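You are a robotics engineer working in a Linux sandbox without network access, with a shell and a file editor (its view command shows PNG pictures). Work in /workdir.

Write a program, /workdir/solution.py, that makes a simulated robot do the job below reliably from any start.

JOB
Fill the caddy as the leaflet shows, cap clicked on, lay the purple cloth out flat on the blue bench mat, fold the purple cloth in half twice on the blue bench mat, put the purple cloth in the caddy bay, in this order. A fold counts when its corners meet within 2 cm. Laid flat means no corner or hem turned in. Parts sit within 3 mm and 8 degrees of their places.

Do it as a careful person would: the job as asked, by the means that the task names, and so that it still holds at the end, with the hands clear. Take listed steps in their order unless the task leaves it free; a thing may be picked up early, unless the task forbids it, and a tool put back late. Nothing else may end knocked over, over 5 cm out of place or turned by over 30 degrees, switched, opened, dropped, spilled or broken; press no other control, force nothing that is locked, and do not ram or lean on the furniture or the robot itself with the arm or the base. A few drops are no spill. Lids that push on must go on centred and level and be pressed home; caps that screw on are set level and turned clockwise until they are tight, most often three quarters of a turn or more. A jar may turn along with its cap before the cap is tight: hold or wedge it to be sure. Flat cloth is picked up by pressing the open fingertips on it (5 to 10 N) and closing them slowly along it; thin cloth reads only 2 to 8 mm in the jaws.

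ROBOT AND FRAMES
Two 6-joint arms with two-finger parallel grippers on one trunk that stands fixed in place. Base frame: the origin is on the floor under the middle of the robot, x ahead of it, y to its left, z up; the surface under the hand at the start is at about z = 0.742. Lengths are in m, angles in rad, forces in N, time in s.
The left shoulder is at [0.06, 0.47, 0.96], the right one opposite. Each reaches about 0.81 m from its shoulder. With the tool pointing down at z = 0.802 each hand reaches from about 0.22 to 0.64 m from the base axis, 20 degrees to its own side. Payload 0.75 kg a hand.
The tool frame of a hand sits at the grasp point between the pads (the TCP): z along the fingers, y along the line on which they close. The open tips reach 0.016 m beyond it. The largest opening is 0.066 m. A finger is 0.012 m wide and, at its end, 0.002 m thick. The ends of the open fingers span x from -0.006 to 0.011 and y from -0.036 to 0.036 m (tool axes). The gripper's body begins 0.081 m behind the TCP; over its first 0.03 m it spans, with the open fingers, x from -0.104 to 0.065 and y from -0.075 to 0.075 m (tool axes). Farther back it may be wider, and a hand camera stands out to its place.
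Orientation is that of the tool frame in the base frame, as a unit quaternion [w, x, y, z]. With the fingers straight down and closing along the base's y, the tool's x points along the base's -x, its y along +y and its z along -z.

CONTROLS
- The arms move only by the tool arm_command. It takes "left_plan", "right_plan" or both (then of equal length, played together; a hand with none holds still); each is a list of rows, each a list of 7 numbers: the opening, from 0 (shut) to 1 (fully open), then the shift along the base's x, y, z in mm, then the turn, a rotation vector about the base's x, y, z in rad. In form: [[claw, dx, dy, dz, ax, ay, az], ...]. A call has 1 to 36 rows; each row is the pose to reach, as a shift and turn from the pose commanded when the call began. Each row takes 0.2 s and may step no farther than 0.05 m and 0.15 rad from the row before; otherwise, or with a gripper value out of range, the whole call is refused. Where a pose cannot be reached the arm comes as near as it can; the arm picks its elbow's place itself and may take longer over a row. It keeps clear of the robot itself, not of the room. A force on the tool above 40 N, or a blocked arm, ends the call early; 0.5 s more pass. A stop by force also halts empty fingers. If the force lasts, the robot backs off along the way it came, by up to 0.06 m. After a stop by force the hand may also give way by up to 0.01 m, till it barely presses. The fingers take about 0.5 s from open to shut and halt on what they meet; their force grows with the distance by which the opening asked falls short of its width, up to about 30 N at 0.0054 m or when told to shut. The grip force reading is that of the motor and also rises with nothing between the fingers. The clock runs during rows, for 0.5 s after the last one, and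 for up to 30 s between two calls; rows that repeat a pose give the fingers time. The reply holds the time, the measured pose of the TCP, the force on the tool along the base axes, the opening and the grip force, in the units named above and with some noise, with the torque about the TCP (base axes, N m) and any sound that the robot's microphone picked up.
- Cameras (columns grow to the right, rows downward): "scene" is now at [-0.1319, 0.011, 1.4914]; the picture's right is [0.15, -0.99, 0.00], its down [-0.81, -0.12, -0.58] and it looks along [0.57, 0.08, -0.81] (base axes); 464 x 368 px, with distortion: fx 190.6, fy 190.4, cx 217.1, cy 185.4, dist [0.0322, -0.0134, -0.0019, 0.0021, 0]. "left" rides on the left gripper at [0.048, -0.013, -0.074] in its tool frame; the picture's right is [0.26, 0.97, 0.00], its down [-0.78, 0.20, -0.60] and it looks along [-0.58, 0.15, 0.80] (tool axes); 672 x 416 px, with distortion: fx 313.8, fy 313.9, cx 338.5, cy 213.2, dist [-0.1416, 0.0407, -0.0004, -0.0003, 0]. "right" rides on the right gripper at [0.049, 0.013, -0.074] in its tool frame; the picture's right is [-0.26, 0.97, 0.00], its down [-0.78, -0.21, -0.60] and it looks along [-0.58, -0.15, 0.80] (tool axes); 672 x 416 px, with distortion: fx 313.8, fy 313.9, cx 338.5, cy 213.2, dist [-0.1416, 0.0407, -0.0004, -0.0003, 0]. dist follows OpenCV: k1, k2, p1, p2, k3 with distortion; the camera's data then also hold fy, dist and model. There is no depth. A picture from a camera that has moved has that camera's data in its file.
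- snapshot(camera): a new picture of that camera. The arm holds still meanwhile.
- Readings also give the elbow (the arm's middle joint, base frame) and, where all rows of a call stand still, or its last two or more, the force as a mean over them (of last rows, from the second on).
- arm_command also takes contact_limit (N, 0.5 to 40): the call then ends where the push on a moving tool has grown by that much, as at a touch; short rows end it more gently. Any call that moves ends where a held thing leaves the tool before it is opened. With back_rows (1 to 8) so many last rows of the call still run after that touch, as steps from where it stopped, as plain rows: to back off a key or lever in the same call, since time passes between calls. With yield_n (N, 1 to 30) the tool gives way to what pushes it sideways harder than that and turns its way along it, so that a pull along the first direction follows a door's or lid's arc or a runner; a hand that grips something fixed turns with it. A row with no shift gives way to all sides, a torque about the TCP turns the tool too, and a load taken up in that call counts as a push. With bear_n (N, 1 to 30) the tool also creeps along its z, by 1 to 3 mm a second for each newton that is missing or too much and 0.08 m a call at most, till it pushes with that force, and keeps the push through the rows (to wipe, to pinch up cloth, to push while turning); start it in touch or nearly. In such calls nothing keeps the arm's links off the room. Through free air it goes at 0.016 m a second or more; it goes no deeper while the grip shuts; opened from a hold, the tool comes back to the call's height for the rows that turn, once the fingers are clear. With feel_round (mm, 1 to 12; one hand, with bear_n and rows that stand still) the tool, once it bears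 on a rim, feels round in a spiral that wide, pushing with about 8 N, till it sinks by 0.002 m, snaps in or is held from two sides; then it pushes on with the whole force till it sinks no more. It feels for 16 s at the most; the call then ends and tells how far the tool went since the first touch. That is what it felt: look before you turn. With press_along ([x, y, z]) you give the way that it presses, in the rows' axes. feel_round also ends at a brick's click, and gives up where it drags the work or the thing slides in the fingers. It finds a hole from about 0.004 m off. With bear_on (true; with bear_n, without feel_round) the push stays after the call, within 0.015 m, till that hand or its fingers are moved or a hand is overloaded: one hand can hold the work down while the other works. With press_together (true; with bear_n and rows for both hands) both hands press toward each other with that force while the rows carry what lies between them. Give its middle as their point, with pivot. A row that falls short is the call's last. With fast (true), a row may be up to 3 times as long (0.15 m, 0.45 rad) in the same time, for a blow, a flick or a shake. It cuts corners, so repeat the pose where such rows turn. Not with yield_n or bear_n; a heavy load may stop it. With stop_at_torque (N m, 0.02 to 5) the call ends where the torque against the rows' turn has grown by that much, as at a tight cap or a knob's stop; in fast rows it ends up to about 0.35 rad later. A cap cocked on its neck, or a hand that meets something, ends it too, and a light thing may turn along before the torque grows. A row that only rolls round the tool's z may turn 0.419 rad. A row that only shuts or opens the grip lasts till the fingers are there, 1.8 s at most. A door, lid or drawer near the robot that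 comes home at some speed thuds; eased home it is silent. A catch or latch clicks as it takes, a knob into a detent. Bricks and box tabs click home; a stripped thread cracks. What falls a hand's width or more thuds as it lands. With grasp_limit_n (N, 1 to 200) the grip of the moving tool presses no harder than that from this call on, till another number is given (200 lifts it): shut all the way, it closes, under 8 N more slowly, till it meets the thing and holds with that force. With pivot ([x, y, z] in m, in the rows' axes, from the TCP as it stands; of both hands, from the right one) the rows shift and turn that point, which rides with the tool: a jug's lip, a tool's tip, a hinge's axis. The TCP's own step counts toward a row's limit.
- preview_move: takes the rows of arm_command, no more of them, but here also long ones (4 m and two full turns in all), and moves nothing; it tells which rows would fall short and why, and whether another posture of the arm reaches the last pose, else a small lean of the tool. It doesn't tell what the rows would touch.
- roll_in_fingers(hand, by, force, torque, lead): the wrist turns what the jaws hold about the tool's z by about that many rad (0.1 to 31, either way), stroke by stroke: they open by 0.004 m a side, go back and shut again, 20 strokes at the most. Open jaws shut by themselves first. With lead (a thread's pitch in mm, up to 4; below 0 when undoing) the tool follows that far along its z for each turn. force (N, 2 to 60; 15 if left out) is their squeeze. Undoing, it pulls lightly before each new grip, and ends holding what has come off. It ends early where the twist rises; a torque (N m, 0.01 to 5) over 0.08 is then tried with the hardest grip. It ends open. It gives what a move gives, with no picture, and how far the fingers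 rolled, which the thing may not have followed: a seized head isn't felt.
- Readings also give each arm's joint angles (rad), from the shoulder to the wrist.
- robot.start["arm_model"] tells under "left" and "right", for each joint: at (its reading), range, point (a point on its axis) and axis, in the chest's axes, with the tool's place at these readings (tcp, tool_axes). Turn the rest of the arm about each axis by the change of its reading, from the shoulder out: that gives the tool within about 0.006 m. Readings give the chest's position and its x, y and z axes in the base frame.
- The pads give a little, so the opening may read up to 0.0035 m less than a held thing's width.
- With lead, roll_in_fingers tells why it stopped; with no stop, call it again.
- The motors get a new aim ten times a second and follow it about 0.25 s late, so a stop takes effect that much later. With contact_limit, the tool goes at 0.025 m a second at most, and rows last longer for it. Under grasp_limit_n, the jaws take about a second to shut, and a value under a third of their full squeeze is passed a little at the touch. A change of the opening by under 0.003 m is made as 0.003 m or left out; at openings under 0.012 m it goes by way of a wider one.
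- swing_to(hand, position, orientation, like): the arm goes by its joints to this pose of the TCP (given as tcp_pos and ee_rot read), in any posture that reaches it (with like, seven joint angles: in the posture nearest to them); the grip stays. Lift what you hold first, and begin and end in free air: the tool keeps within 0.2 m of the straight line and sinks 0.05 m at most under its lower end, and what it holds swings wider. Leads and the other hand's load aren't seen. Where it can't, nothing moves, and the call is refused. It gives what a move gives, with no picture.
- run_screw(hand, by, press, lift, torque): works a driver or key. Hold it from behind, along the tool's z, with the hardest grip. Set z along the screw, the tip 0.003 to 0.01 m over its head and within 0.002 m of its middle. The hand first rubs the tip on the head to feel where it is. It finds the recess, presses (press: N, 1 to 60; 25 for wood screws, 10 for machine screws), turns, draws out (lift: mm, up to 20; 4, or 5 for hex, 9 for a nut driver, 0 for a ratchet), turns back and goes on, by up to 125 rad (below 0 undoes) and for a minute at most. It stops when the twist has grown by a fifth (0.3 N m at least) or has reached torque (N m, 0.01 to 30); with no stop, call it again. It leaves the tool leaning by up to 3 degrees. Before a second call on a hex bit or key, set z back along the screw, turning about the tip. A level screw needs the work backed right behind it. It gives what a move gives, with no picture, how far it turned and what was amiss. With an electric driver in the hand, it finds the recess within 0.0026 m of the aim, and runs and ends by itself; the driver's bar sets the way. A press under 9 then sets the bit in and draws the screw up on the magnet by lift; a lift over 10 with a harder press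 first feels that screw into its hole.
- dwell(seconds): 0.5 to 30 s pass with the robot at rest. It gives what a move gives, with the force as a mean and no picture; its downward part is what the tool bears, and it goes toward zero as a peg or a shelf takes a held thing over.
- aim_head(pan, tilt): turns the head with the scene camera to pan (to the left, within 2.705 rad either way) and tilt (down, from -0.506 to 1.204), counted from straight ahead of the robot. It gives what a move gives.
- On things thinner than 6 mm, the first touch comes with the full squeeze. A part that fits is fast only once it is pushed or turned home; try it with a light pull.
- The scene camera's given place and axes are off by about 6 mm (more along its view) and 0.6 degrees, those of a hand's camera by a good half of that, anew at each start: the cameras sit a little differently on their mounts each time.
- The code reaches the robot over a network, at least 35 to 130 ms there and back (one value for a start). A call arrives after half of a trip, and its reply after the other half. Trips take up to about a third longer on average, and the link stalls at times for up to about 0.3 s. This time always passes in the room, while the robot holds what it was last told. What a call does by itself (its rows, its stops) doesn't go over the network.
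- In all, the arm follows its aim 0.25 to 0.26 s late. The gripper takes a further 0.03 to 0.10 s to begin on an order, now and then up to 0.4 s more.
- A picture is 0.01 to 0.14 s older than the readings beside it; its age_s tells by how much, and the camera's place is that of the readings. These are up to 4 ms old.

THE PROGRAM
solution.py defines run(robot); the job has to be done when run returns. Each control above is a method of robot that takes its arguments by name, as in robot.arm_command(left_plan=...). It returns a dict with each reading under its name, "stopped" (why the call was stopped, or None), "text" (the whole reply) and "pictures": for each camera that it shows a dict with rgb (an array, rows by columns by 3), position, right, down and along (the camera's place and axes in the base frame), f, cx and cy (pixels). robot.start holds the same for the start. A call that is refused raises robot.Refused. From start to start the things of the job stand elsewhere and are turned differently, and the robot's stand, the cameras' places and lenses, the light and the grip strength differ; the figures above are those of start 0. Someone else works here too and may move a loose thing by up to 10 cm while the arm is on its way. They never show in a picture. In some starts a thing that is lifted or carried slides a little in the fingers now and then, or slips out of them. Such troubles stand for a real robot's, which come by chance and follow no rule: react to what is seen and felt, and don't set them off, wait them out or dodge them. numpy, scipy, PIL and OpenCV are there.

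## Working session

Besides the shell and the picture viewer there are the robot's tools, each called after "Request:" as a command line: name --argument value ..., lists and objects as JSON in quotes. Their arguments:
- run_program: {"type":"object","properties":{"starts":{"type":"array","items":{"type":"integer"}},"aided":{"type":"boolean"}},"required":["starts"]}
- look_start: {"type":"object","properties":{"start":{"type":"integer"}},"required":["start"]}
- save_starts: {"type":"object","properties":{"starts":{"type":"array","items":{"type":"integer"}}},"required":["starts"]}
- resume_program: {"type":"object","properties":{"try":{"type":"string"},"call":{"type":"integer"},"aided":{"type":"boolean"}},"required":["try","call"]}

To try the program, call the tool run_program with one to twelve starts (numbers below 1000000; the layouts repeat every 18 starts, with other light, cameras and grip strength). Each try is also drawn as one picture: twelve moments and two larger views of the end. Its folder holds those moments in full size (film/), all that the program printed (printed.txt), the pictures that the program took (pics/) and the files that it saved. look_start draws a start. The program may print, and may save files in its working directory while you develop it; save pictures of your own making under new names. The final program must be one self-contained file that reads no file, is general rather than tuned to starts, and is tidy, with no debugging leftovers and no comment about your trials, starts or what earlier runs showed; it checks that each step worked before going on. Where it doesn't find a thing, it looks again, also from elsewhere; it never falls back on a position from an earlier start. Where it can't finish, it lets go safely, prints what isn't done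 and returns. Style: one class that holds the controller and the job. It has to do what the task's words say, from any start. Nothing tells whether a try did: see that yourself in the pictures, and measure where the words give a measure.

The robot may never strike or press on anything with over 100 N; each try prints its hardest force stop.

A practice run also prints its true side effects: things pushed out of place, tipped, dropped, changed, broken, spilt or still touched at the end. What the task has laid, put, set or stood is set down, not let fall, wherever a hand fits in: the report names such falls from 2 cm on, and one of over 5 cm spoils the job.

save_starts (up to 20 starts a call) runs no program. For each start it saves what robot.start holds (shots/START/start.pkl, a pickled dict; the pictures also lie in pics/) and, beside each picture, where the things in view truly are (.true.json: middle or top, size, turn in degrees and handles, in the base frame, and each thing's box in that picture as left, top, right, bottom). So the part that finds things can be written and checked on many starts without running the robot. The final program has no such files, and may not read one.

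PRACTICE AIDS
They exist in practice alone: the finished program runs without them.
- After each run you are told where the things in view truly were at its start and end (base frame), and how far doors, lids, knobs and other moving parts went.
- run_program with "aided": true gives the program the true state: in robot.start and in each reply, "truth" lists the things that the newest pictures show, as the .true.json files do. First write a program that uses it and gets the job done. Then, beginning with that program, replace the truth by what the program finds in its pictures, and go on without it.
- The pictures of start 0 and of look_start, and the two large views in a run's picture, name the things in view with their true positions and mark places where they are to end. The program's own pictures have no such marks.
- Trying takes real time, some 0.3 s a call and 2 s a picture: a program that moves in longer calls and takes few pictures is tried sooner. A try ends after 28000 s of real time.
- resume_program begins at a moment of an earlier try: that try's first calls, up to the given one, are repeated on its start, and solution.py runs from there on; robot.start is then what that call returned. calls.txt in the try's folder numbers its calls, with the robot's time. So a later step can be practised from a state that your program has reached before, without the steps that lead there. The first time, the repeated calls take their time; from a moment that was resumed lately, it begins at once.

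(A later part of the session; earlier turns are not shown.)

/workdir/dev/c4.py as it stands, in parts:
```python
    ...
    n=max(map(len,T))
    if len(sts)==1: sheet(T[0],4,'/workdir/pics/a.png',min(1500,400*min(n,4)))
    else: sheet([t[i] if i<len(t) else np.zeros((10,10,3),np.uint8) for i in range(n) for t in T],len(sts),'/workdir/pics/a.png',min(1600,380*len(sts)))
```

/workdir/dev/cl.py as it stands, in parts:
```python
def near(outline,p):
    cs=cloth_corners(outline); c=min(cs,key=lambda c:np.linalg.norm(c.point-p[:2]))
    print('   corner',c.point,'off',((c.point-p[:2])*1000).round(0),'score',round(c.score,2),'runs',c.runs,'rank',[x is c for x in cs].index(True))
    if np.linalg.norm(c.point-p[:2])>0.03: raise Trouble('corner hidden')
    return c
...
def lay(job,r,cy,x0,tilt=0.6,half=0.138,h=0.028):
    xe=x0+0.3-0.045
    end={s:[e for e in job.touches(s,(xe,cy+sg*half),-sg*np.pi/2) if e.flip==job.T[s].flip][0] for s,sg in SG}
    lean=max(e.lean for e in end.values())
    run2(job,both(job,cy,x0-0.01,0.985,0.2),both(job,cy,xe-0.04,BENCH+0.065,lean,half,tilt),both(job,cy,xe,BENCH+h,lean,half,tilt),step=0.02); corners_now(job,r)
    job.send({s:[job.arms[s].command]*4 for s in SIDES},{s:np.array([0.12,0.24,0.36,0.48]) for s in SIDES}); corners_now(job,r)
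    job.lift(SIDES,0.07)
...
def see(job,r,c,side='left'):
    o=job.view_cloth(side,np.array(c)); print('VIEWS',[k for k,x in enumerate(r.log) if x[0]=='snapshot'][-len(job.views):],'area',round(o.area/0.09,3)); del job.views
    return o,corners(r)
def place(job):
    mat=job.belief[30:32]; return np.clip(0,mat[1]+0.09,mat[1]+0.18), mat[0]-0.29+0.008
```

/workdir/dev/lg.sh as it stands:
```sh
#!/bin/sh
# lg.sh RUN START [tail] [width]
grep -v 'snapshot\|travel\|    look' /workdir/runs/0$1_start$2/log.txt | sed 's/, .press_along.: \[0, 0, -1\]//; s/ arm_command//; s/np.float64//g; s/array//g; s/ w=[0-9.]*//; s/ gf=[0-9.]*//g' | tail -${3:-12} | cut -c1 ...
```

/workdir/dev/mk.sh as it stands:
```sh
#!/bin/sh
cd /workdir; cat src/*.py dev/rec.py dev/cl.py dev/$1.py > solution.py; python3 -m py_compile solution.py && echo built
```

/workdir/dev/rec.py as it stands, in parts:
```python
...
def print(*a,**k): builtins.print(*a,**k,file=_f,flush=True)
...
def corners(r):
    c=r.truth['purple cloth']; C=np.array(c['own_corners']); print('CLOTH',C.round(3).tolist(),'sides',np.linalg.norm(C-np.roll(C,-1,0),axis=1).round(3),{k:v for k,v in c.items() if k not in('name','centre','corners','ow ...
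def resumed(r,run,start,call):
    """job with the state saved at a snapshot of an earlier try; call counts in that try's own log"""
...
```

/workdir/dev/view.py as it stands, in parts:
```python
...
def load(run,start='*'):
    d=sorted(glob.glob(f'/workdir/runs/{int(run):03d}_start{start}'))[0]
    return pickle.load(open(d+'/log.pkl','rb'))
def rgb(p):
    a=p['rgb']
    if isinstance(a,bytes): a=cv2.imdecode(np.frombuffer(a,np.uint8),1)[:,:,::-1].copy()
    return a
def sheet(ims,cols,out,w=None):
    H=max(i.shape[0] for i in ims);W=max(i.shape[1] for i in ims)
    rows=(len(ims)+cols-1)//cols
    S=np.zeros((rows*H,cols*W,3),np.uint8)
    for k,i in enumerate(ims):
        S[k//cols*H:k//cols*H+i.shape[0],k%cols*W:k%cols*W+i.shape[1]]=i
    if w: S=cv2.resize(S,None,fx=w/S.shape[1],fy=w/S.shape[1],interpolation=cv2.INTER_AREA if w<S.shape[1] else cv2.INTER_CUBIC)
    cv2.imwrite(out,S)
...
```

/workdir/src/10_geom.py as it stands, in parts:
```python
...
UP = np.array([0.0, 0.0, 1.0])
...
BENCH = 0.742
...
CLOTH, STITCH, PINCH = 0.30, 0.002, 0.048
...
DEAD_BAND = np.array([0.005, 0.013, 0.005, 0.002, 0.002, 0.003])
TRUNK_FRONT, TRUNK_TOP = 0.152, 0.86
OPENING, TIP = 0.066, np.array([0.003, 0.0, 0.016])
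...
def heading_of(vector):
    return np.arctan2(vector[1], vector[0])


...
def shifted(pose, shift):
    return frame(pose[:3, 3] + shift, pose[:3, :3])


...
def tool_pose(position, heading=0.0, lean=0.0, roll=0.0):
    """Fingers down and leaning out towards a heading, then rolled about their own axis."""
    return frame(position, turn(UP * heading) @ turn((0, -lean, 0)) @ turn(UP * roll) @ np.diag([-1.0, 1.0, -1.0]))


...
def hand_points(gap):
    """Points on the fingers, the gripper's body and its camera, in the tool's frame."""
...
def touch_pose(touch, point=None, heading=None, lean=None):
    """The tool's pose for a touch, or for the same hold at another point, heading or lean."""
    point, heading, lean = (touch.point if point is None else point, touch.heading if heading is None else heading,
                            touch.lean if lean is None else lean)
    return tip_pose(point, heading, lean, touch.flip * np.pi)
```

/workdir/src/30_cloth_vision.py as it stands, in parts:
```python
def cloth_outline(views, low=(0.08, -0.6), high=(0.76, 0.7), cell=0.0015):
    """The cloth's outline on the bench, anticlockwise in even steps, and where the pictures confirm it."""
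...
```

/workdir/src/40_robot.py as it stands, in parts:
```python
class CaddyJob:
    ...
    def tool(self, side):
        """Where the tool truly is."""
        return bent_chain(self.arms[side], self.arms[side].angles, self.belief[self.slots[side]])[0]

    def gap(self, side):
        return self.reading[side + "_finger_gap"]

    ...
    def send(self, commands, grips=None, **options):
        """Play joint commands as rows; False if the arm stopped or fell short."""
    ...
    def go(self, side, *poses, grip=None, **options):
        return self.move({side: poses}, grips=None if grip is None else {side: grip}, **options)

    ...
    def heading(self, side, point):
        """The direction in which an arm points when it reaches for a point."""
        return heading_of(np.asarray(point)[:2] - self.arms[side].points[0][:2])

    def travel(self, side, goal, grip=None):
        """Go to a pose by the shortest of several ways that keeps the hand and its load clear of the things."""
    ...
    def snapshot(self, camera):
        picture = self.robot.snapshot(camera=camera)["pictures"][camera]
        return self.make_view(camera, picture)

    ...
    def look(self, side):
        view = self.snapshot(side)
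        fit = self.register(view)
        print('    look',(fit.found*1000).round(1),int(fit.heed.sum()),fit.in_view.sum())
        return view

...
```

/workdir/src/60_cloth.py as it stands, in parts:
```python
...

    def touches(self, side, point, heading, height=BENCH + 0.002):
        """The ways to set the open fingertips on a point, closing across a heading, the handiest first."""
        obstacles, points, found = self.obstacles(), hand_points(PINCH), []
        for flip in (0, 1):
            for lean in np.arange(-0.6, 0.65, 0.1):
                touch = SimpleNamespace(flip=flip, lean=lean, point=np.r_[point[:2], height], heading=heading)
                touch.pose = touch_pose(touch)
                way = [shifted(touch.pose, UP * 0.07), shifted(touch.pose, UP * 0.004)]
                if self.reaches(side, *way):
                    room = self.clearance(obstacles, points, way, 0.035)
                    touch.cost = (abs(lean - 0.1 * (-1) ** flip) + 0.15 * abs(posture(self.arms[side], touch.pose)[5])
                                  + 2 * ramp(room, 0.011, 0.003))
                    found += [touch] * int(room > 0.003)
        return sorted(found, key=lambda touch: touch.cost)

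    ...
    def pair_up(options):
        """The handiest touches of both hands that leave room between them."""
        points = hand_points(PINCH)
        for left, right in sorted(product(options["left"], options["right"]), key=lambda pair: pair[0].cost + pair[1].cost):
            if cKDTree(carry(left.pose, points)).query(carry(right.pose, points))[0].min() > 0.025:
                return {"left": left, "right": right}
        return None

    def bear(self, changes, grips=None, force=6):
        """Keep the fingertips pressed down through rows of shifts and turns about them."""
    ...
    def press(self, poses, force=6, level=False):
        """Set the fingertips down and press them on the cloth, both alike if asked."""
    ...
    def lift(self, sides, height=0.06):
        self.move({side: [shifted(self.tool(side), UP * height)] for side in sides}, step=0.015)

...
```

```bash
cd /workdir; dev/lg.sh 22 1 8 250; ls runs/022_start1/ runs/022_start1/pics runs/022_start1/film; cd dev; python3 c4.py 22 1
```

```text
  #3 t=124.4 l n=4 p=[0.4184, 0.1415, 0.7808] F=[-0.9, 0.5, 2.2] gap=0.0321 r n=4 p=[0.4199, -0.1435, 0.781] F=[-0.8, -2.3, 0.6] gap=0.0313  
CLOTH [[0.182, 0.134, 0.743], [0.191, -0.146, 0.745], [0.442, -0.145, 0.743], [0.437, 0.144, 0.743]] sides [0.28  0.251 0.289 0.255] {'top_z': 0.772, 'lies_open': 0.84}
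  #5 t=126.5 l n=7 p=[0.4194, 0.1425, 0.8497] F=[-0.4, -0.2, -2.3] gap=0.0321 r n=7 p=[0.4195, -0.1444, 0.85] F=[-0.5, 0.1, -1.8] gap=0.0313  
  #6 t=130.7 r n=17 p=[0.2984, -0.4478, 1.0066] F=[-0.4, 0.7, -1.0] gap=0.0313  
  #7 t=133.3 l n=9 p=[0.2856, 0.0759, 0.9872] F=[-1.7, 4.6, -1.2] gap=0.066  
  #9 t=136.8 l n=11 p=[0.2304, -0.0113, 0.9889] F=[-2.4, 6.0, -1.4] gap=0.066  
VIEWS [8, 10] area 0.831
CLOTH [[0.182, 0.134, 0.743], [0.191, -0.146, 0.745], [0.442, -0.145, 0.743], [0.437, 0.144, 0.743]] sides [0.28  0.251 0.289 0.255] {'top_z': 0.772, 'lies_open': 0.84}
runs/022_start1/:
calls.txt
film
film.png
log.pkl
log.txt
pics
printed.txt
solution.py

runs/022_start1/film:
00_117s.png
01_117s.png
02_117s.png
03_117s.png
04_123s.png
05_123s.png
06_124s.png
07_124s.png
08_133s.png
09_133s.png
10_137s.png
11_137s.png

runs/022_start1/pics:
074_scene.json
074_scene.png
076_scene.json
076_scene.png
078_scene.json
078_scene.png
083_left.json
083_left.png
085_left.json
085_left.png
1 [[8, 10]]
```

View /workdir/runs/022_start1/film.png

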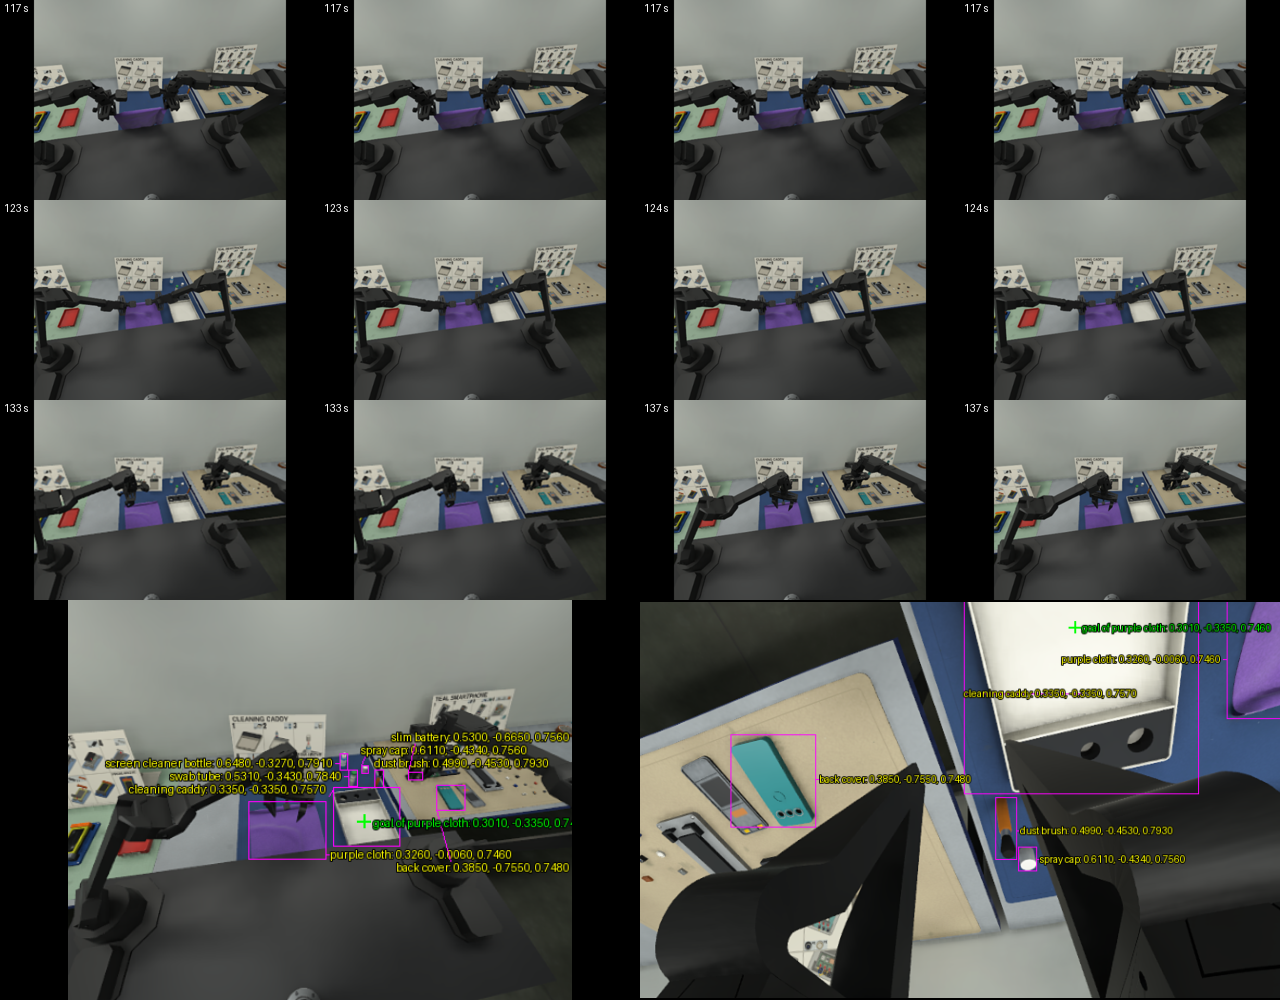

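View /workdir/runs/022_start1/pics/083_left.png

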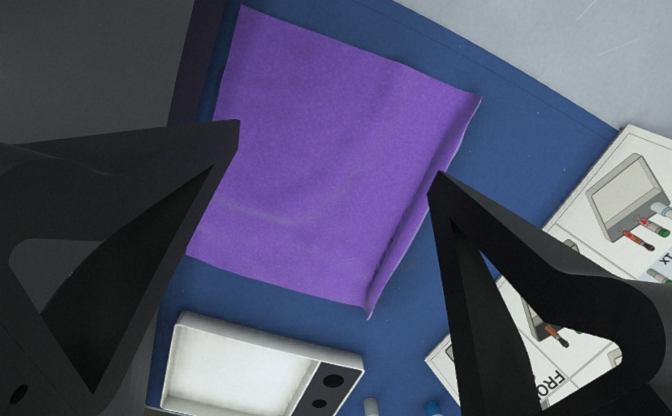

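View /workdir/pics/a.png

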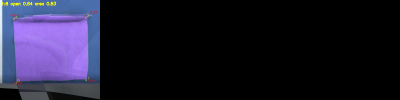

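```bash
cd /workdir; tail -5 runs/022_start1/calls.txt | cut -c1-150; cat dev/lay.py; python3 - <<'E'
import json,glob
for s in range(18):
    t=json.load(open(glob.glob(f'/workdir/shots/{s}/pics/*scene.true.json')[0]))
    t=t if isinstance(t,list) else t.get('things',t)
    d={x['name']:x for x in t}
    print(s,[ (n[:7],[round(v,3) for v in (d[n].get('centre') or d[n].get('top'))[:2]]) for n in d if n in('blue bench mat','purple cloth') or 'leaf' in n])
E
```

```text
61 130.7 s arm_command
62 133.3 s arm_command
63 133.3 s snapshot
64 136.8 s arm_command
65 136.9 s snapshot
import json,glob,numpy as np
np.set_printoptions(precision=3,suppress=True,linewidth=250)
for s in range(18):
    T={}
    for f in glob.glob(f'/workdir/shots/{s}/pics/*.true.json'):
        for t in json.load(open(f))['things']: T[t['name']]=t
    m=T['blue bench mat']['top']; c=T['purple cloth']
    L=[t for n,t in T.items() if 'leaf' in n or 'instr' in n]
    print(s,'mat',m[:2],'leaf',[(t['centre'][:2],t['yaw']) for t in L],'corners',np.array(c['own_corners']).round(2).tolist())
print(T.keys())
0 [('purple ', [0.463, 0.302]), ('blue be', [0.555, -0.1])]
1 [('purple ', [0.441, 0.315]), ('blue be', [0.455, -0.15])]
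2 [('purple ', [0.383, 0.35]), ('blue be', [0.455, -0.15]), ('leaflet', [0.657, -0.084])]
3 [('purple ', [0.394, 0.218]), ('blue be', [0.505, -0.2])]
4 [('purple ', [0.394, 0.265]), ('blue be', [0.455, -0.15]), ('leaflet', [0.646, -0.018])]
5 [('purple ', [0.451, 0.186]), ('blue be', [0.555, -0.25])]
6 [('purple ', [0.426, 0.267]), ('blue be', [0.455, -0.25]), ('leaflet', [0.649, -0.087])]
7 [('purple ', [0.367, 0.273]), ('blue be', [0.455, -0.15]), ('leaflet', [0.688, -0.062])]
8 [('purple ', [0.407, 0.27]), ('blue be', [0.455, -0.2]), ('leaflet', [0.678, -0.149])]
9 [('purple ', [0.378, 0.302]), ('blue be', [0.455, -0.15]), ('leaflet', [0.72, -0.133])]
10 [('purple ', [0.5, 0.331]), ('blue be', [0.555, -0.15])]
11 [('purple ', [0.493, 0.431]), ('blue be', [0.555, -0.1])]
12 [('purple ', [0.424, 0.384]), ('blue be', [0.455, -0.1])]
13 [('purple ', [0.331, 0.155]), ('blue be', [0.455, -0.25]), ('leaflet', [0.637, -0.143])]
14 [('purple ', [0.372, 0.242]), ('blue be', [0.455, -0.15]), ('leaflet', [0.581, -0.005])]
15 [('purple ', [0.396, 0.32]), ('blue be', [0.455, -0.15])]
16 [('purple ', [0.49, 0.391]), ('blue be', [0.555, -0.1]), ('leaflet', [0.744, 0.037])]
17 [('purple ', [0.393, 0.303]), ('blue be', [0.505, -0.2]), ('leaflet', [0.742, -0.181])]
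```

```bash
cd /workdir; cat >> dev/cl.py <<'E'
def slide(job,pts,shifts,heads,force=5):
    T={s:job.touches(s,pts[s],heads[s]) for s in pts}
    T=job.pair_up(T) if len(T)==2 else {s:t[0] for s,t in T.items()}
    print('   slide',[(t.point,round(t.heading,2),t.flip,round(t.lean,1)) for t in T.values()])
    for s in T: job.travel(s,shifted(T[s].pose,UP*0.06),grip=0.0)
    job.press({s:t.pose for s,t in T.items()},force)
    n=int(max(np.linalg.norm(v) for v in shifts.values())/0.006)+1
    job.bear({s:np.outer(np.linspace(0,1,n+1)[1:],np.r_[shifts[s],np.zeros(4)]) for s in T},force=force)
    job.lift(T,0.07)
def pk(job): job.travel('right',tool_pose((0.3,-0.45,1.0)))
E
cat > dev/e13.py <<'E'
def main(r):
    job=resumed(r,22,1,10); cy,x0=place(job)
    C=corners(r)
    slide(job,{'left':C[3,:2]+(-0.004,-0.012),'right':C[2,:2]+(-0.004,0.012)},{'left':np.array([0.045,0.004]),'right':np.array([0.045,-0.004])},{'left':-np.pi/2,'right':np.pi/2})
    pk(job)
    o,C=see(job,r,(x0+0.15,cy))
E
sed -i 's/sheet(T\[0\],4,/sheet(T[0],min(n,4),/' dev/c4.py; dev/mk.sh e13
```

```text
built
```

Request:
resume_program --try "022_start1" --call 65 --aided true

```text
start 1: the program ran to its end; ended at 163 s after 11 calls; force stops 0; side effects: none; picture: runs/023_start1/film.png
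truly, at the start (base frame, m): screen cleaner bottle middle [0.648, -0.327, 0.791], turned -80.0 degrees; swab tube middle [0.531, -0.343, 0.784], turned -100.0 degrees; dust brush middle [0.499, -0.453, 0.793], turned -108.0 degrees; spray cap middle [0.611, -0.434, 0.756], turned 99.0 degrees; purple cloth middle [0.441, 0.315, 0.755], its own corners [[0.45, 0.382, 0.748], [0.411, 0.316, 0.741], [0.44, 0.197, 0.741], [0.53, 0.372, 0.741]], 24% lying open; blue bench mat top [0.455, -0.15, 0.742], turned -90.0 degrees; caddy bay top [0.301, -0.335, 0.746], turned -90.0 degrees; cleaning caddy middle [0.335, -0.335, 0.757], turned -90.0 degrees; slim battery middle [0.53, -0.665, 0.756], turned -90.0 degrees
truly, at the end (base frame, m): screen cleaner bottle middle [0.648, -0.327, 0.791], turned -80.0 degrees; swab tube middle [0.531, -0.343, 0.784], turned -100.0 degrees; dust brush middle [0.499, -0.453, 0.793], turned -108.0 degrees; spray cap middle [0.611, -0.434, 0.756], turned 99.0 degrees; purple cloth middle [0.328, -0.007, 0.746], its own corners [[0.182, 0.134, 0.743], [0.191, -0.146, 0.745], [0.441, -0.145, 0.743], [0.473, 0.139, 0.743]], 88% lying open; blue bench mat top [0.455, -0.15, 0.742], turned -90.0 degrees; caddy bay top [0.301, -0.335, 0.746], turned -90.0 degrees; cleaning caddy middle [0.335, -0.335, 0.757], turned -90.0 degrees; slim battery middle [0.53, -0.665, 0.756], turned -90.0 degrees; back cover middle [0.385, -0.755, 0.748], turned -95.0 degrees
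```

```bash
cd /workdir; dev/lg.sh 23 1 16 250; cd dev; python3 c4.py 23 1
```

```text
CLOTH [[0.182, 0.134, 0.743], [0.191, -0.146, 0.745], [0.442, -0.145, 0.743], [0.437, 0.144, 0.743]] sides [0.28  0.251 0.289 0.255] {'top_z': 0.772, 'lies_open': 0.84}
   slide [(([0.433, 0.132, 0.744]), -1.57, 0, (0.1)), (([ 0.438, -0.133,  0.744]), 1.57, 0, (0.1))]
  #1 t=140.4 l n=13 p=[0.4241, 0.1333, 0.8248] F=[-1.0, 0.4, 0.3] gap=0.0  
  #2 t=144.4 r n=16 p=[0.4337, -0.1395, 0.8128] F=[-2.3, -2.4, 1.2] gap=0.0  
  #3 t=146.4 l n=6 p=[0.4293, 0.1294, 0.7702] F=[0.6, -0.2, 1.4] gap=0.0 r n=6 p=[0.4364, -0.134, 0.7683] F=[-0.8, -1.2, 1.4] gap=0.0  
  #4 t=148.2 l n=6 p=[0.4296, 0.1293, 0.7616] F=[-3.4, 3.1, 10.1] gap=0.0 r n=6 p=[0.4364, -0.1343, 0.7594] F=[-5.5, -4.9, 12.1] gap=0.0 {'bear_n': 5} 
    pressed [([-0.1, -0.6, -2.3, -2.5, -1.2,  3.5]), ([ 0.1, -0.6, -3.2, -3.7, -2.5,  4. ])]
  #5 t=150.5 l n=8 p=[0.4635, 0.1252, 0.7616] F=[-6.8, 2.5, 6.8] gap=0.0 r n=8 p=[0.4679, -0.132, 0.7592] F=[-9.5, -6.4, 5.5] gap=0.0 {'bear_n': 5} 
  #6 t=152.6 l n=7 p=[0.463, 0.1269, 0.8185] F=[-0.4, 0.4, -1.9] gap=0.0 r n=7 p=[0.4695, -0.1317, 0.8157] F=[1.1, 0.5, -2.4] gap=0.0  
  #7 t=156.4 r n=16 p=[0.2968, -0.4446, 1.013] F=[2.6, -1.0, -0.1] gap=0.0  
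  #8 t=159.0 l n=9 p=[0.2837, 0.0713, 0.9938] F=[0.4, 1.1, -2.5] gap=0.066  
  #10 t=162.7 l n=12 p=[0.2347, -0.0079, 0.9877] F=[-2.1, 6.1, -1.7] gap=0.066  
VIEWS [9, 11] area 0.873
CLOTH [[0.182, 0.134, 0.743], [0.191, -0.146, 0.745], [0.441, -0.145, 0.743], [0.473, 0.139, 0.743]] sides [0.28  0.25  0.286 0.291] {'top_z': 0.772, 'lies_open': 0.88}
1 [[9, 11]]
```

View /workdir/pics/a.png

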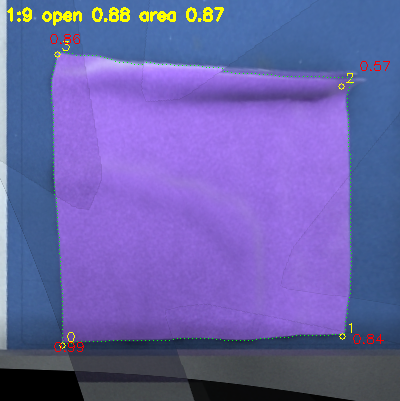

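```bash
cd /workdir; cat dev/view.py | head -40; grep -n 'snapshot' runs/020_start1/log.txt | tr -d "{}'" | awk '{print $2,$5}' | tr '\n' ' '
```

```text
import sys,pickle,cv2,numpy as np,glob
def load(run,start='*'):
    d=sorted(glob.glob(f'/workdir/runs/{int(run):03d}_start{start}'))[0]
    return pickle.load(open(d+'/log.pkl','rb'))
def rgb(p):
    a=p['rgb']
    if isinstance(a,bytes): a=cv2.imdecode(np.frombuffer(a,np.uint8),1)[:,:,::-1].copy()
    return a
def sheet(ims,cols,out,w=None):
    H=max(i.shape[0] for i in ims);W=max(i.shape[1] for i in ims)
    rows=(len(ims)+cols-1)//cols
    S=np.zeros((rows*H,cols*W,3),np.uint8)
    for k,i in enumerate(ims):
        S[k//cols*H:k//cols*H+i.shape[0],k%cols*W:k%cols*W+i.shape[1]]=i
    if w: S=cv2.resize(S,None,fx=w/S.shape[1],fy=w/S.shape[1],interpolation=cv2.INTER_AREA if w<S.shape[1] else cv2.INTER_CUBIC)
    cv2.imwrite(out,S)
if __name__=='__main__':
    log=load(*sys.argv[1].split(':')); sel=sys.argv[2] if len(sys.argv)>2 else 'all'
    cols=int(sys.argv[3]) if len(sys.argv)>3 else 4
    w=int(sys.argv[4]) if len(sys.argv)>4 else 1800
    ims=[]
    for k,(n,kw,r) in enumerate(log):
        if k==0: continue
        for c,p in r.get('pictures',{}).items():
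            ok=sel=='all' or sel==c
            for part in sel.split(','):
                if part[0].isdigit():
                    a=part.split('-'); ok|=int(a[0])<=k<=int(a[-1])
            if not ok: continue
            im=rgb(p)[:,:,::-1].copy()
            if c!='scene': im=cv2.rotate(im,cv2.ROTATE_180)
            else: im=cv2.resize(im[20:260,40:428],(672,416),interpolation=cv2.INTER_CUBIC)
            cv2.putText(im,f'{k} {c}',(5,25),0,0.9,(0,255,255),2)
            ims.append(im)
    sheet(ims,cols,'/workdir/pics/a.png',w)
#2 scene #4 right #6 right #8 right #10 right #12 right #15 left #17 left #19 left #21 left #23 left #25 left #31 left #33 left #40 left #42 left #44 right #46 left #51 left #52 right #55 scene #57 scene #59 scene #66 left #68 left 
```

```bash
cd /workdir; python3 dev/view.py 20:1 44,46,51,52 2 1344
```

```text
(no output)
```

View /workdir/pics/a.png

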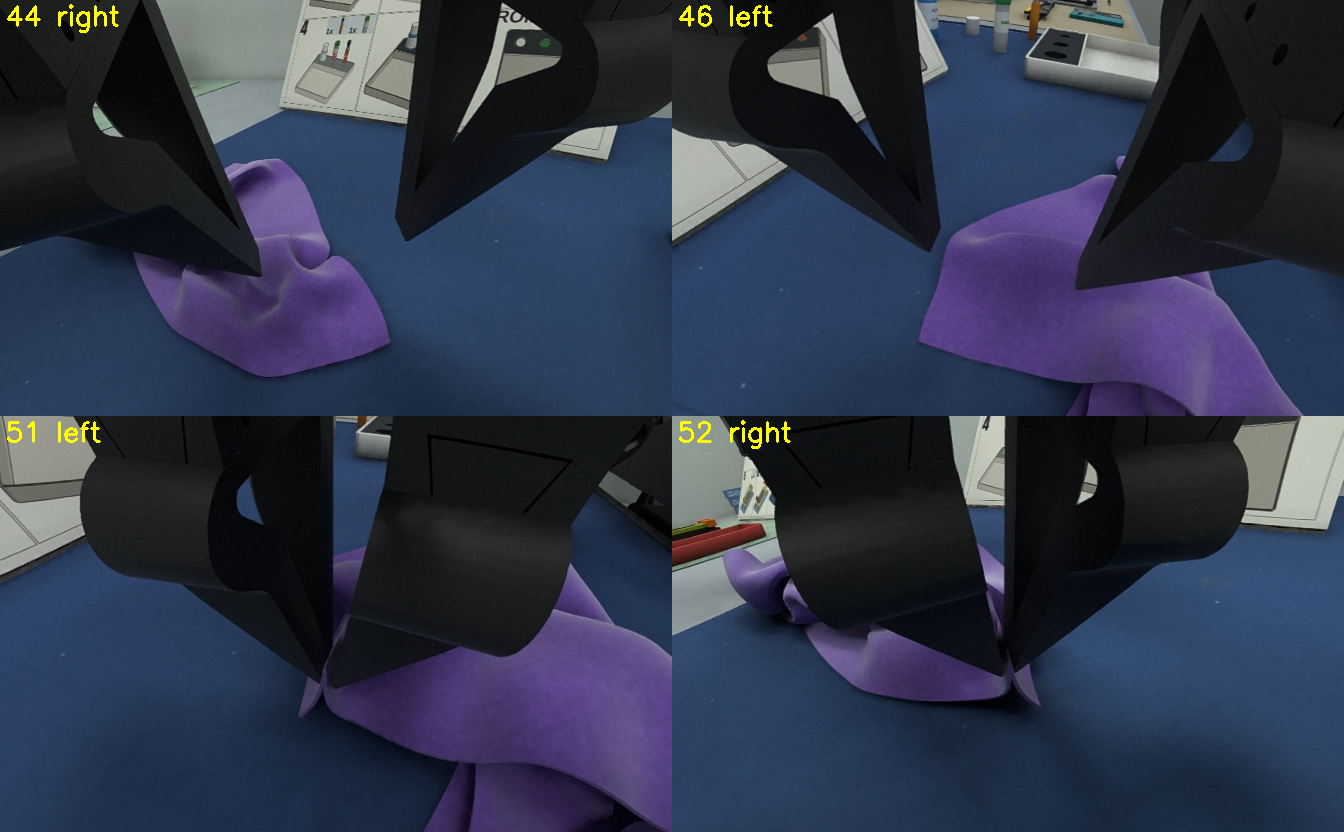

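```bash
cd /workdir; cat >> dev/cl.py <<'E'
def hem_near(job,s,p):
    view=job.look(s); view.pose=job.tool(s)@job.arms[s].mount
    o=cloth_outline([view],p-0.12,p+0.12,0.001); P=o.points[o.seen]
    return P[np.argmin(np.linalg.norm(P-p,axis=1))]
def etest(job,r,s,p,inw,opening,outside,force=6,tilt=0.0):
    inw=np.array(inw,float); h=heading_of(inw)+np.pi/2
    h=h if np.cos(h-job.heading(s,p))>0 else h-np.pi
    T=job.touches(s,p+inw*(opening/2-outside),h)[0]
    job.travel(s,shifted(T.pose,UP*0.06),grip=opening/OPENING)
    q=hem_near(job,s,p); print('TEST',s,opening,outside,'hem',q,'gap',job.gap(s))
    pose=touch_pose(T,np.r_[q+inw*(job.gap(s)/2-outside),BENCH+0.002])
    job.press({s:pose},force,level=True); job.snapshot(s)
    count=int(job.gap(s)/0.0045)+1
    job.bear({s:np.zeros((count+2,6))},{s:np.r_[np.linspace(job.gap(s)/OPENING,0,count+1)[1:],0,0]},force)
    job.lift([s],0.045); job.snapshot(s)
    job.go(s,shifted(pose,UP*0.008),step=0.015)
    job.send({s:[job.arms[s].command]*3},{s:np.array([0.12,0.24,0.36])}); job.lift([s],0.06); job.snapshot(s)
E
cat > dev/e13.py <<'E'
def main(r):
    job=resumed(r,23,1,11); cy,x0=place(job)
    etest(job,r,'left',np.array([0.37,0.14]),(0,-1),0.030,0.005)
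    etest(job,r,'left',np.array([0.25,0.135]),(0,-1),0.042,0.005)
    job.travel('left',tool_pose((0.3,0.45,1.0)))
    etest(job,r,'right',np.array([0.36,-0.146]),(0,1),0.026,-0.003)
    etest(job,r,'right',np.array([0.25,-0.146]),(0,1),0.036,0.018)
E
dev/mk.sh e13
```

```text
built
```

Request:
resume_program --try "023_start1" --call 76 --aided true

```text
start 1: the program ran to its end; ended at 241 s after 49 calls; force stops 0; side effects: none; picture: runs/024_start1/film.png
truly, at the start (base frame, m): screen cleaner bottle middle [0.648, -0.327, 0.791], turned -80.0 degrees; swab tube middle [0.531, -0.343, 0.784], turned -100.0 degrees; dust brush middle [0.499, -0.453, 0.793], turned -108.0 degrees; spray cap middle [0.611, -0.434, 0.756], turned 99.0 degrees; purple cloth middle [0.441, 0.315, 0.755], its own corners [[0.45, 0.382, 0.748], [0.411, 0.316, 0.741], [0.44, 0.197, 0.741], [0.53, 0.372, 0.741]], 24% lying open; blue bench mat top [0.455, -0.15, 0.742], turned -90.0 degrees; caddy bay top [0.301, -0.335, 0.746], turned -90.0 degrees; cleaning caddy middle [0.335, -0.335, 0.757], turned -90.0 degrees; slim battery middle [0.53, -0.665, 0.756], turned -90.0 degrees
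truly, at the end (base frame, m): screen cleaner bottle middle [0.648, -0.327, 0.791], turned -80.0 degrees; swab tube middle [0.531, -0.343, 0.784], turned -100.0 degrees; spray cap middle [0.611, -0.434, 0.756], turned 99.0 degrees; purple cloth middle [0.321, 0.004, 0.745], its own corners [[0.185, 0.158, 0.743], [0.185, -0.135, 0.744], [0.414, -0.146, 0.746], [0.465, 0.145, 0.743]], 88% lying open; blue bench mat top [0.455, -0.15, 0.742], turned -90.0 degrees; caddy bay top [0.301, -0.335, 0.746], turned -90.0 degrees; cleaning caddy middle [0.335, -0.335, 0.757], turned -90.0 degrees; red scrap tray middle [0.38, 0.57, 0.754], turned -90.0 degrees; grey bumper middle [0.314, 0.795, 0.771], turned -90.0 degrees; phone bezel middle [0.38, 0.795, 0.77], turned -90.0 degrees; cracked display middle [0.38, 0.795, 0.768], turned -90.0 degrees; rugged phone body middle [0.38, 0.795, 0.763], turned -90.0 degrees; leaflet middle [0.69, -0.021, 0.875], turned -98.0 degrees; orange bumper middle [0.446, 0.795, 0.771], turned -90.0 degrees
```

```bash
cd /workdir; grep 'TEST\|pressed\|n=[6-9] .*bear\|n=1[0-9] .*bear' runs/024_start1/log.txt | cut -c1-150; cat > dev/v2.py <<'E'
"""crops round the fingertips: v2.py RUN:START k,k,k cols [width] [half]"""
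from view import *
log=load(*sys.argv[1].split(':')); ks=[int(k) for k in sys.argv[2].split(',')]; ims=[]; H=int(sys.argv[5]) if len(sys.argv)>5 else 130
for k in ks:
    c,p=next(iter(log[k][2]['pictures'].items())); im=cv2.rotate(rgb(p)[:,:,::-1].copy(),cv2.ROTATE_180)
    im=np.ascontiguousarray(np.clip(im[max(0,416-2*H+20):,336-H-20:336+H+20]*1.4,0,255).astype(np.uint8)); cv2.putText(im,f'{k}{c[0]}',(5,20),0,0.6,(0,255,255),2); ims.append(im)
sheet(ims,int(sys.argv[3]),'/workdir/pics/a.png',int(sys.argv[4]) if len(sys.argv)>4 else None)
E
K=$(grep snapshot runs/024_start1/log.txt | awk '{print substr($1,2)}' | awk 'NR%4!=1' | paste -sd,); echo $K; cd dev; python3 v2.py 24:1 $K 3 1100
```

```text
TEST left 0.03 0.005 hem [0.3694 0.1415] gap 0.03
  #4 t=169.3 arm_command l n=6 p=[0.3669, 0.1339, 0.7612] F=[-4.9, 5.7, 11.5] gap=0.0293 gf=0.1 {'bear_n': 6, 'press_along': [0, 0, -1]} w=2.5 
    pressed [array([-0.5,  0.3, -2.4, -3.4, -5. , -0.5])]
  #6 t=177.0 arm_command l n=9 p=[0.3699, 0.1325, 0.7615] F=[-2.9, 0.4, 7.3] gap=0.0 gf=1.6 {'bear_n': 6, 'press_along': [0, 0, -1]} w=11.4 
TEST left 0.042 0.005 hem [0.2501 0.1355] gap 0.042
  #16 t=188.2 arm_command l n=6 p=[0.2471, 0.1234, 0.7618] F=[-1.5, 2.7, 9.6] gap=0.0414 gf=0.0 {'bear_n': 6, 'press_along': [0, 0, -1]} w=1.5 left ha
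    pressed [array([-2.1,  1.3, -1.7,  6.8, -3.8, -5. ])]
  #18 t=190.3 arm_command l n=12 p=[0.2471, 0.1208, 0.7618] F=[0.3, 0.7, 8.8] gap=0.0226 gf=0.1 {'bear_n': 6, 'press_along': [0, 0, -1]} w=3.1 left ha
TEST right 0.026 -0.003 hem [ 0.3601 -0.1415] gap 0.026
  #29 t=207.8 arm_command r n=6 p=[0.3591, -0.1276, 0.7607] F=[-4.4, -6.0, 12.7] gap=0.0264 gf=0.7 {'bear_n': 6, 'press_along': [0, 0, -1]} w=2.1 
    pressed [array([-0.6,  1.8, -1.2, -1.7, -0.6, -0.2])]
  #31 t=215.2 arm_command r n=8 p=[0.3606, -0.1264, 0.7609] F=[-1.7, -4.1, 7.6] gap=0.0006 gf=1.6 {'bear_n': 6, 'press_along': [0, 0, -1]} w=13.6 
TEST right 0.036 0.018 hem [ 0.2509 -0.1365] gap 0.0361
  #41 t=227.2 arm_command r n=6 p=[0.2504, -0.1426, 0.761] F=[-1.6, -5.1, 11.1] gap=0.0353 gf=0.0 {'bear_n': 6, 'press_along': [0, 0, -1]} w=2.1 
    pressed [array([-0.6, -1.5, -0.6, -6.2, -2.6,  3.9])]
  #43 t=234.9 arm_command r n=10 p=[0.2508, -0.139, 0.7612] F=[-0.6, -0.3, 7.8] gap=0.0053 gf=2.9 {'bear_n': 6, 'press_along': [0, 0, -1]} w=12.5 
5,8,12,17,20,24,30,33,37,42,45,49
```

View /workdir/pics/a.png

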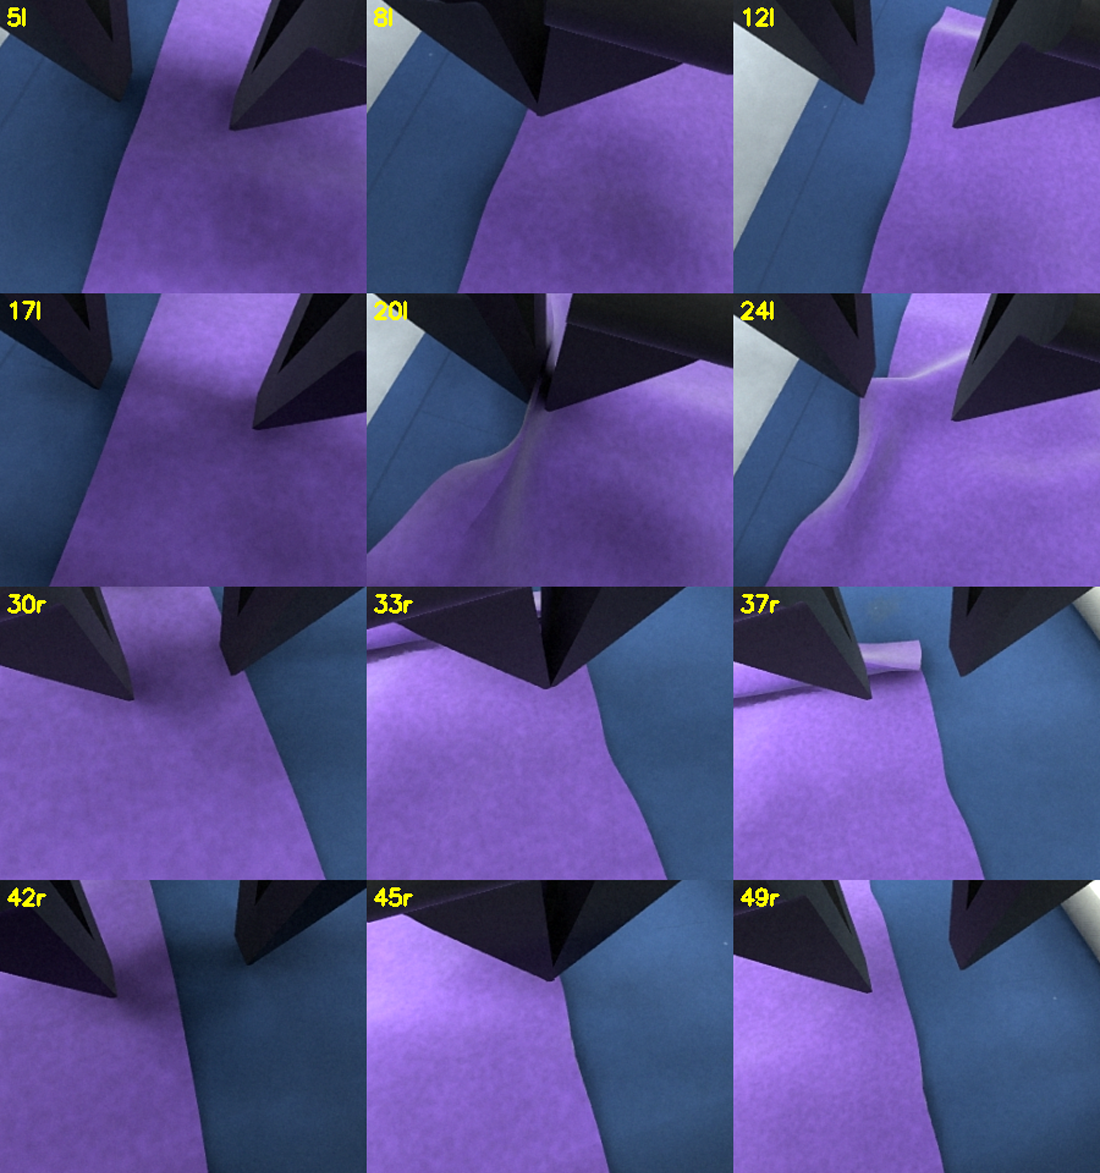

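```bash
cd /workdir; cat > dev/e12.py <<'E'
def main(r):
    job=resumed(r,20,1,55); cy,x0=place(job)
    lay(job,r,cy,x0+0.055)
    pk(job)
    o,C=see(job,r,(x0+0.2,cy))
    a,b=near(o,C[0]).point,near(o,C[1]).point
    slide(job,{'left':a+(0.022,-0.015),'right':b+(0.022,0.015)},{'left':np.array([-0.058,0.006]),'right':np.array([-0.058,-0.006])},{'left':0.0,'right':0.0})
    pk(job)
    o,C=see(job,r,(x0+0.15,cy))
E
dev/mk.sh e12
```

```text
built
```

Request:
resume_program --try "020_start1" --call 55 --aided true

```text
start 1: the program ran to its end; ended at 163 s after 21 calls; force stops 0; side effects: none; picture: runs/025_start1/film.png
truly, at the start (base frame, m): screen cleaner bottle middle [0.648, -0.327, 0.791], turned -80.0 degrees; swab tube middle [0.531, -0.343, 0.784], turned -100.0 degrees; dust brush middle [0.499, -0.453, 0.793], turned -108.0 degrees; spray cap middle [0.611, -0.434, 0.756], turned 99.0 degrees; purple cloth middle [0.441, 0.315, 0.755], its own corners [[0.45, 0.382, 0.748], [0.411, 0.316, 0.741], [0.44, 0.197, 0.741], [0.53, 0.372, 0.741]], 24% lying open; blue bench mat top [0.455, -0.15, 0.742], turned -90.0 degrees; caddy bay top [0.301, -0.335, 0.746], turned -90.0 degrees; cleaning caddy middle [0.335, -0.335, 0.757], turned -90.0 degrees; slim battery middle [0.53, -0.665, 0.756], turned -90.0 degrees
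truly, at the end (base frame, m): screen cleaner bottle middle [0.648, -0.327, 0.791], turned -80.0 degrees; swab tube middle [0.531, -0.343, 0.784], turned -100.0 degrees; dust brush middle [0.499, -0.453, 0.793], turned -108.0 degrees; spray cap middle [0.611, -0.434, 0.756], turned 99.0 degrees; purple cloth middle [0.366, -0.007, 0.745], its own corners [[0.221, 0.142, 0.743], [0.222, -0.149, 0.745], [0.488, -0.15, 0.743], [0.491, 0.139, 0.743]], 92% lying open; blue bench mat top [0.455, -0.15, 0.742], turned -90.0 degrees; caddy bay top [0.301, -0.335, 0.746], turned -90.0 degrees; cleaning caddy middle [0.335, -0.335, 0.757], turned -90.0 degrees; back cover middle [0.385, -0.755, 0.748], turned -95.0 degrees
```

```bash
cd /workdir; dev/lg.sh 25 1 19 200; cd dev; python3 c4.py 25 1
```

```text
  #7 t=133.7 l n=11 p=[0.2905, 0.2681, 1.0891] F=[-0.3, -0.6, -1.3] gap=0.066  
  #9 t=137.4 l n=12 p=[0.2866, -0.0078, 0.9211] F=[-3.9, 6.8, -1.3] gap=0.066  
VIEWS [8, 10] area 0.861
CLOTH [[0.225, 0.138, 0.743], [0.243, -0.146, 0.745], [0.493, -0.147, 0.751], [0.49, 0.144, 0.743]] sides [0.285 0.25  0.291 0.265] {'top_z': 0.77, 'lies_open': 0.86}
   corner [0.2275 0.1387] off [3. 1.] score 0.97 runs [0.246 0.25 ] rank 0
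   corner [ 0.2447 -0.1465] off [ 2. -1.] score 0.56 runs [0.036 0.248] rank 1
   slide [(([0.2495, 0.1237, 0.744 ]), 0.0, 0, (0.1)), (([ 0.2667, -0.1315,  0.744 ]), 0.0, 0, (0.1))]
  #11 t=140.6 l n=7 p=[0.247, 0.1269, 0.8329] F=[1.8, -2.6, -2.7] gap=0.0  
  #12 t=143.7 r n=12 p=[0.2674, -0.1415, 0.8162] F=[-0.8, -2.7, 0.9] gap=0.0  
  #13 t=145.7 l n=7 p=[0.2463, 0.1313, 0.7668] F=[-1.0, 1.5, 1.3] gap=0.0 r n=7 p=[0.2668, -0.135, 0.7679] F=[0.6, 0.4, 1.7] gap=0.0  
  #14 t=147.5 l n=6 p=[0.2462, 0.1311, 0.7618] F=[-3.7, 4.6, 9.1] gap=0.0 r n=6 p=[0.2668, -0.135, 0.761] F=[-1.6, -3.3, 14.7] gap=0.0 {'bear_n': 5} 
    pressed [([-1.8,  4.2, -1.9, 12.6,  0.7,  3.4]), ([ -0.3,   0.3,  -0.5,   4.5, -10. ,   5. ])]
  #15 t=150.3 l n=10 p=[0.2385, 0.1385, 0.7636] F=[26.3, -6.0, 6.4] gap=0.0 r n=10 p=[0.2435, -0.1429, 0.7621] F=[20.9, 6.7, 3.6] gap=0.0 {'bear_n': 5} 
  #16 t=152.6 l n=8 p=[0.238, 0.1361, 0.8229] F=[0.2, 1.1, -2.4] gap=0.0 r n=8 p=[0.2429, -0.1423, 0.822] F=[1.3, 0.6, -2.8] gap=0.0  
  #17 t=155.6 r n=12 p=[0.2969, -0.445, 1.0013] F=[-3.1, 0.8, -0.9] gap=0.0  
  #18 t=159.6 l n=16 p=[0.2825, 0.0719, 0.9836] F=[-2.5, 3.7, -1.4] gap=0.066  
  #20 t=163.4 l n=12 p=[0.245, 0.0008, 1.0615] F=[-2.1, 7.0, -3.6] gap=0.066  
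VIEWS [19, 21] area 0.891
CLOTH [[0.221, 0.142, 0.743], [0.222, -0.149, 0.745], [0.488, -0.15, 0.743], [0.491, 0.139, 0.743]] sides [0.291 0.266 0.289 0.27 ] {'top_z': 0.768, 'lies_open': 0.92}
1 [[8, 10], [19, 21]]
```

View /workdir/pics/a.png

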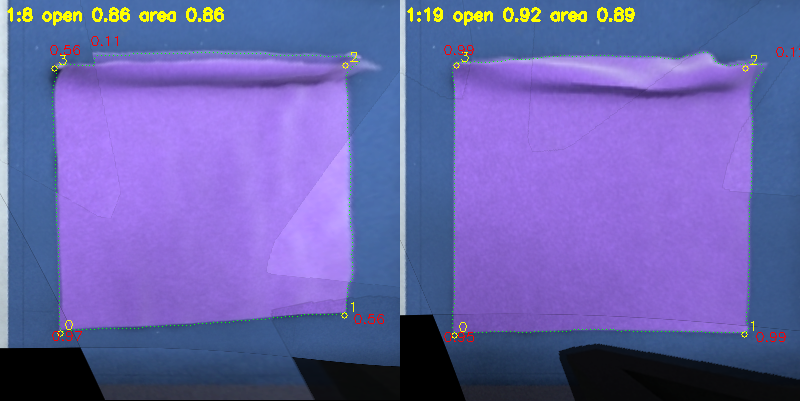

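```bash
cd /workdir; python3 - <<'E'
p='src/60_cloth.py'; s=open(p).read()
s=s.replace('''    def touches(self, side, point, heading, height=BENCH + 0.002):
        """The ways to set the open fingertips on a point, closing across a heading, the handiest first."""
        obstacles, points, found = self.obstacles(), hand_points(PINCH), []''','''    def touches(self, side, point, heading, height=BENCH + 0.002, stroke=(0, 0), gap=PINCH):
        """The ways to set the fingertips on a point, closing across a heading, and draw them along; the handiest first."""
        obstacles, points, found = self.obstacles(), hand_points(gap), []''')
s=s.replace('''                way = [shifted(touch.pose, UP * 0.07), shifted(touch.pose, UP * 0.004)]
''','''                way = [shifted(touch.pose, lift) for lift in (UP * 0.07, UP * 0.004, (*stroke, 0.004), (*stroke, 0.07))]
''')
open(p,'w').write(s)
p='dev/cl.py'; s=open(p).read()
s=s.replace("job.touches(s,pts[s],heads[s]) for","job.touches(s,pts[s],heads[s],stroke=shifts[s],gap=0.0) for")
open(p,'w').write(s)
p='src/10_geom.py'; s=open(p).read()
s=s.replace("TRUNK_FRONT, TRUNK_TOP = 0.152, 0.86","TRUNK_FRONT, TRUNK_TOP = 0.158, 0.865")
open(p,'w').write(s)
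E
cat > dev/e12.py <<'E'
def main(r):
    job=resumed(r,25,1,10); cy,x0=place(job); C=corners(r)
    a,b=C[0,:2],C[1,:2]
    slide(job,{'left':a+(0.025,-0.015),'right':b+(0.025,0.015)},{'left':np.array([-0.052,0.006]),'right':np.array([-0.066,-0.006])},{'left':0.0,'right':0.0})
    pk(job)
    o,C=see(job,r,(x0+0.15,cy))
E
dev/mk.sh e12
```

```text
built
```

Request:
resume_program --try "025_start1" --call 65 --aided true

```text
start 1: the program ran to its end; ended at 163 s after 11 calls; force stops 0; side effects: none; picture: runs/026_start1/film.png
truly, at the start (base frame, m): screen cleaner bottle middle [0.648, -0.327, 0.791], turned -80.0 degrees; swab tube middle [0.531, -0.343, 0.784], turned -100.0 degrees; dust brush middle [0.499, -0.453, 0.793], turned -108.0 degrees; spray cap middle [0.611, -0.434, 0.756], turned 99.0 degrees; purple cloth middle [0.441, 0.315, 0.755], its own corners [[0.45, 0.382, 0.748], [0.411, 0.316, 0.741], [0.44, 0.197, 0.741], [0.53, 0.372, 0.741]], 24% lying open; blue bench mat top [0.455, -0.15, 0.742], turned -90.0 degrees; caddy bay top [0.301, -0.335, 0.746], turned -90.0 degrees; cleaning caddy middle [0.335, -0.335, 0.757], turned -90.0 degrees; slim battery middle [0.53, -0.665, 0.756], turned -90.0 degrees
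truly, at the end (base frame, m): screen cleaner bottle middle [0.648, -0.327, 0.791], turned -80.0 degrees; swab tube middle [0.531, -0.343, 0.784], turned -100.0 degrees; dust brush middle [0.499, -0.453, 0.793], turned -108.0 degrees; spray cap middle [0.611, -0.434, 0.756], turned 99.0 degrees; purple cloth middle [0.338, -0.007, 0.743], its own corners [[0.188, 0.141, 0.743], [0.189, -0.145, 0.745], [0.482, -0.156, 0.743], [0.486, 0.138, 0.743]], 100% lying open; blue bench mat top [0.455, -0.15, 0.742], turned -90.0 degrees; caddy bay top [0.301, -0.335, 0.746], turned -90.0 degrees; cleaning caddy middle [0.335, -0.335, 0.757], turned -90.0 degrees; slim battery middle [0.53, -0.665, 0.756], turned -90.0 degrees; back cover middle [0.385, -0.755, 0.748], turned -95.0 degrees
```

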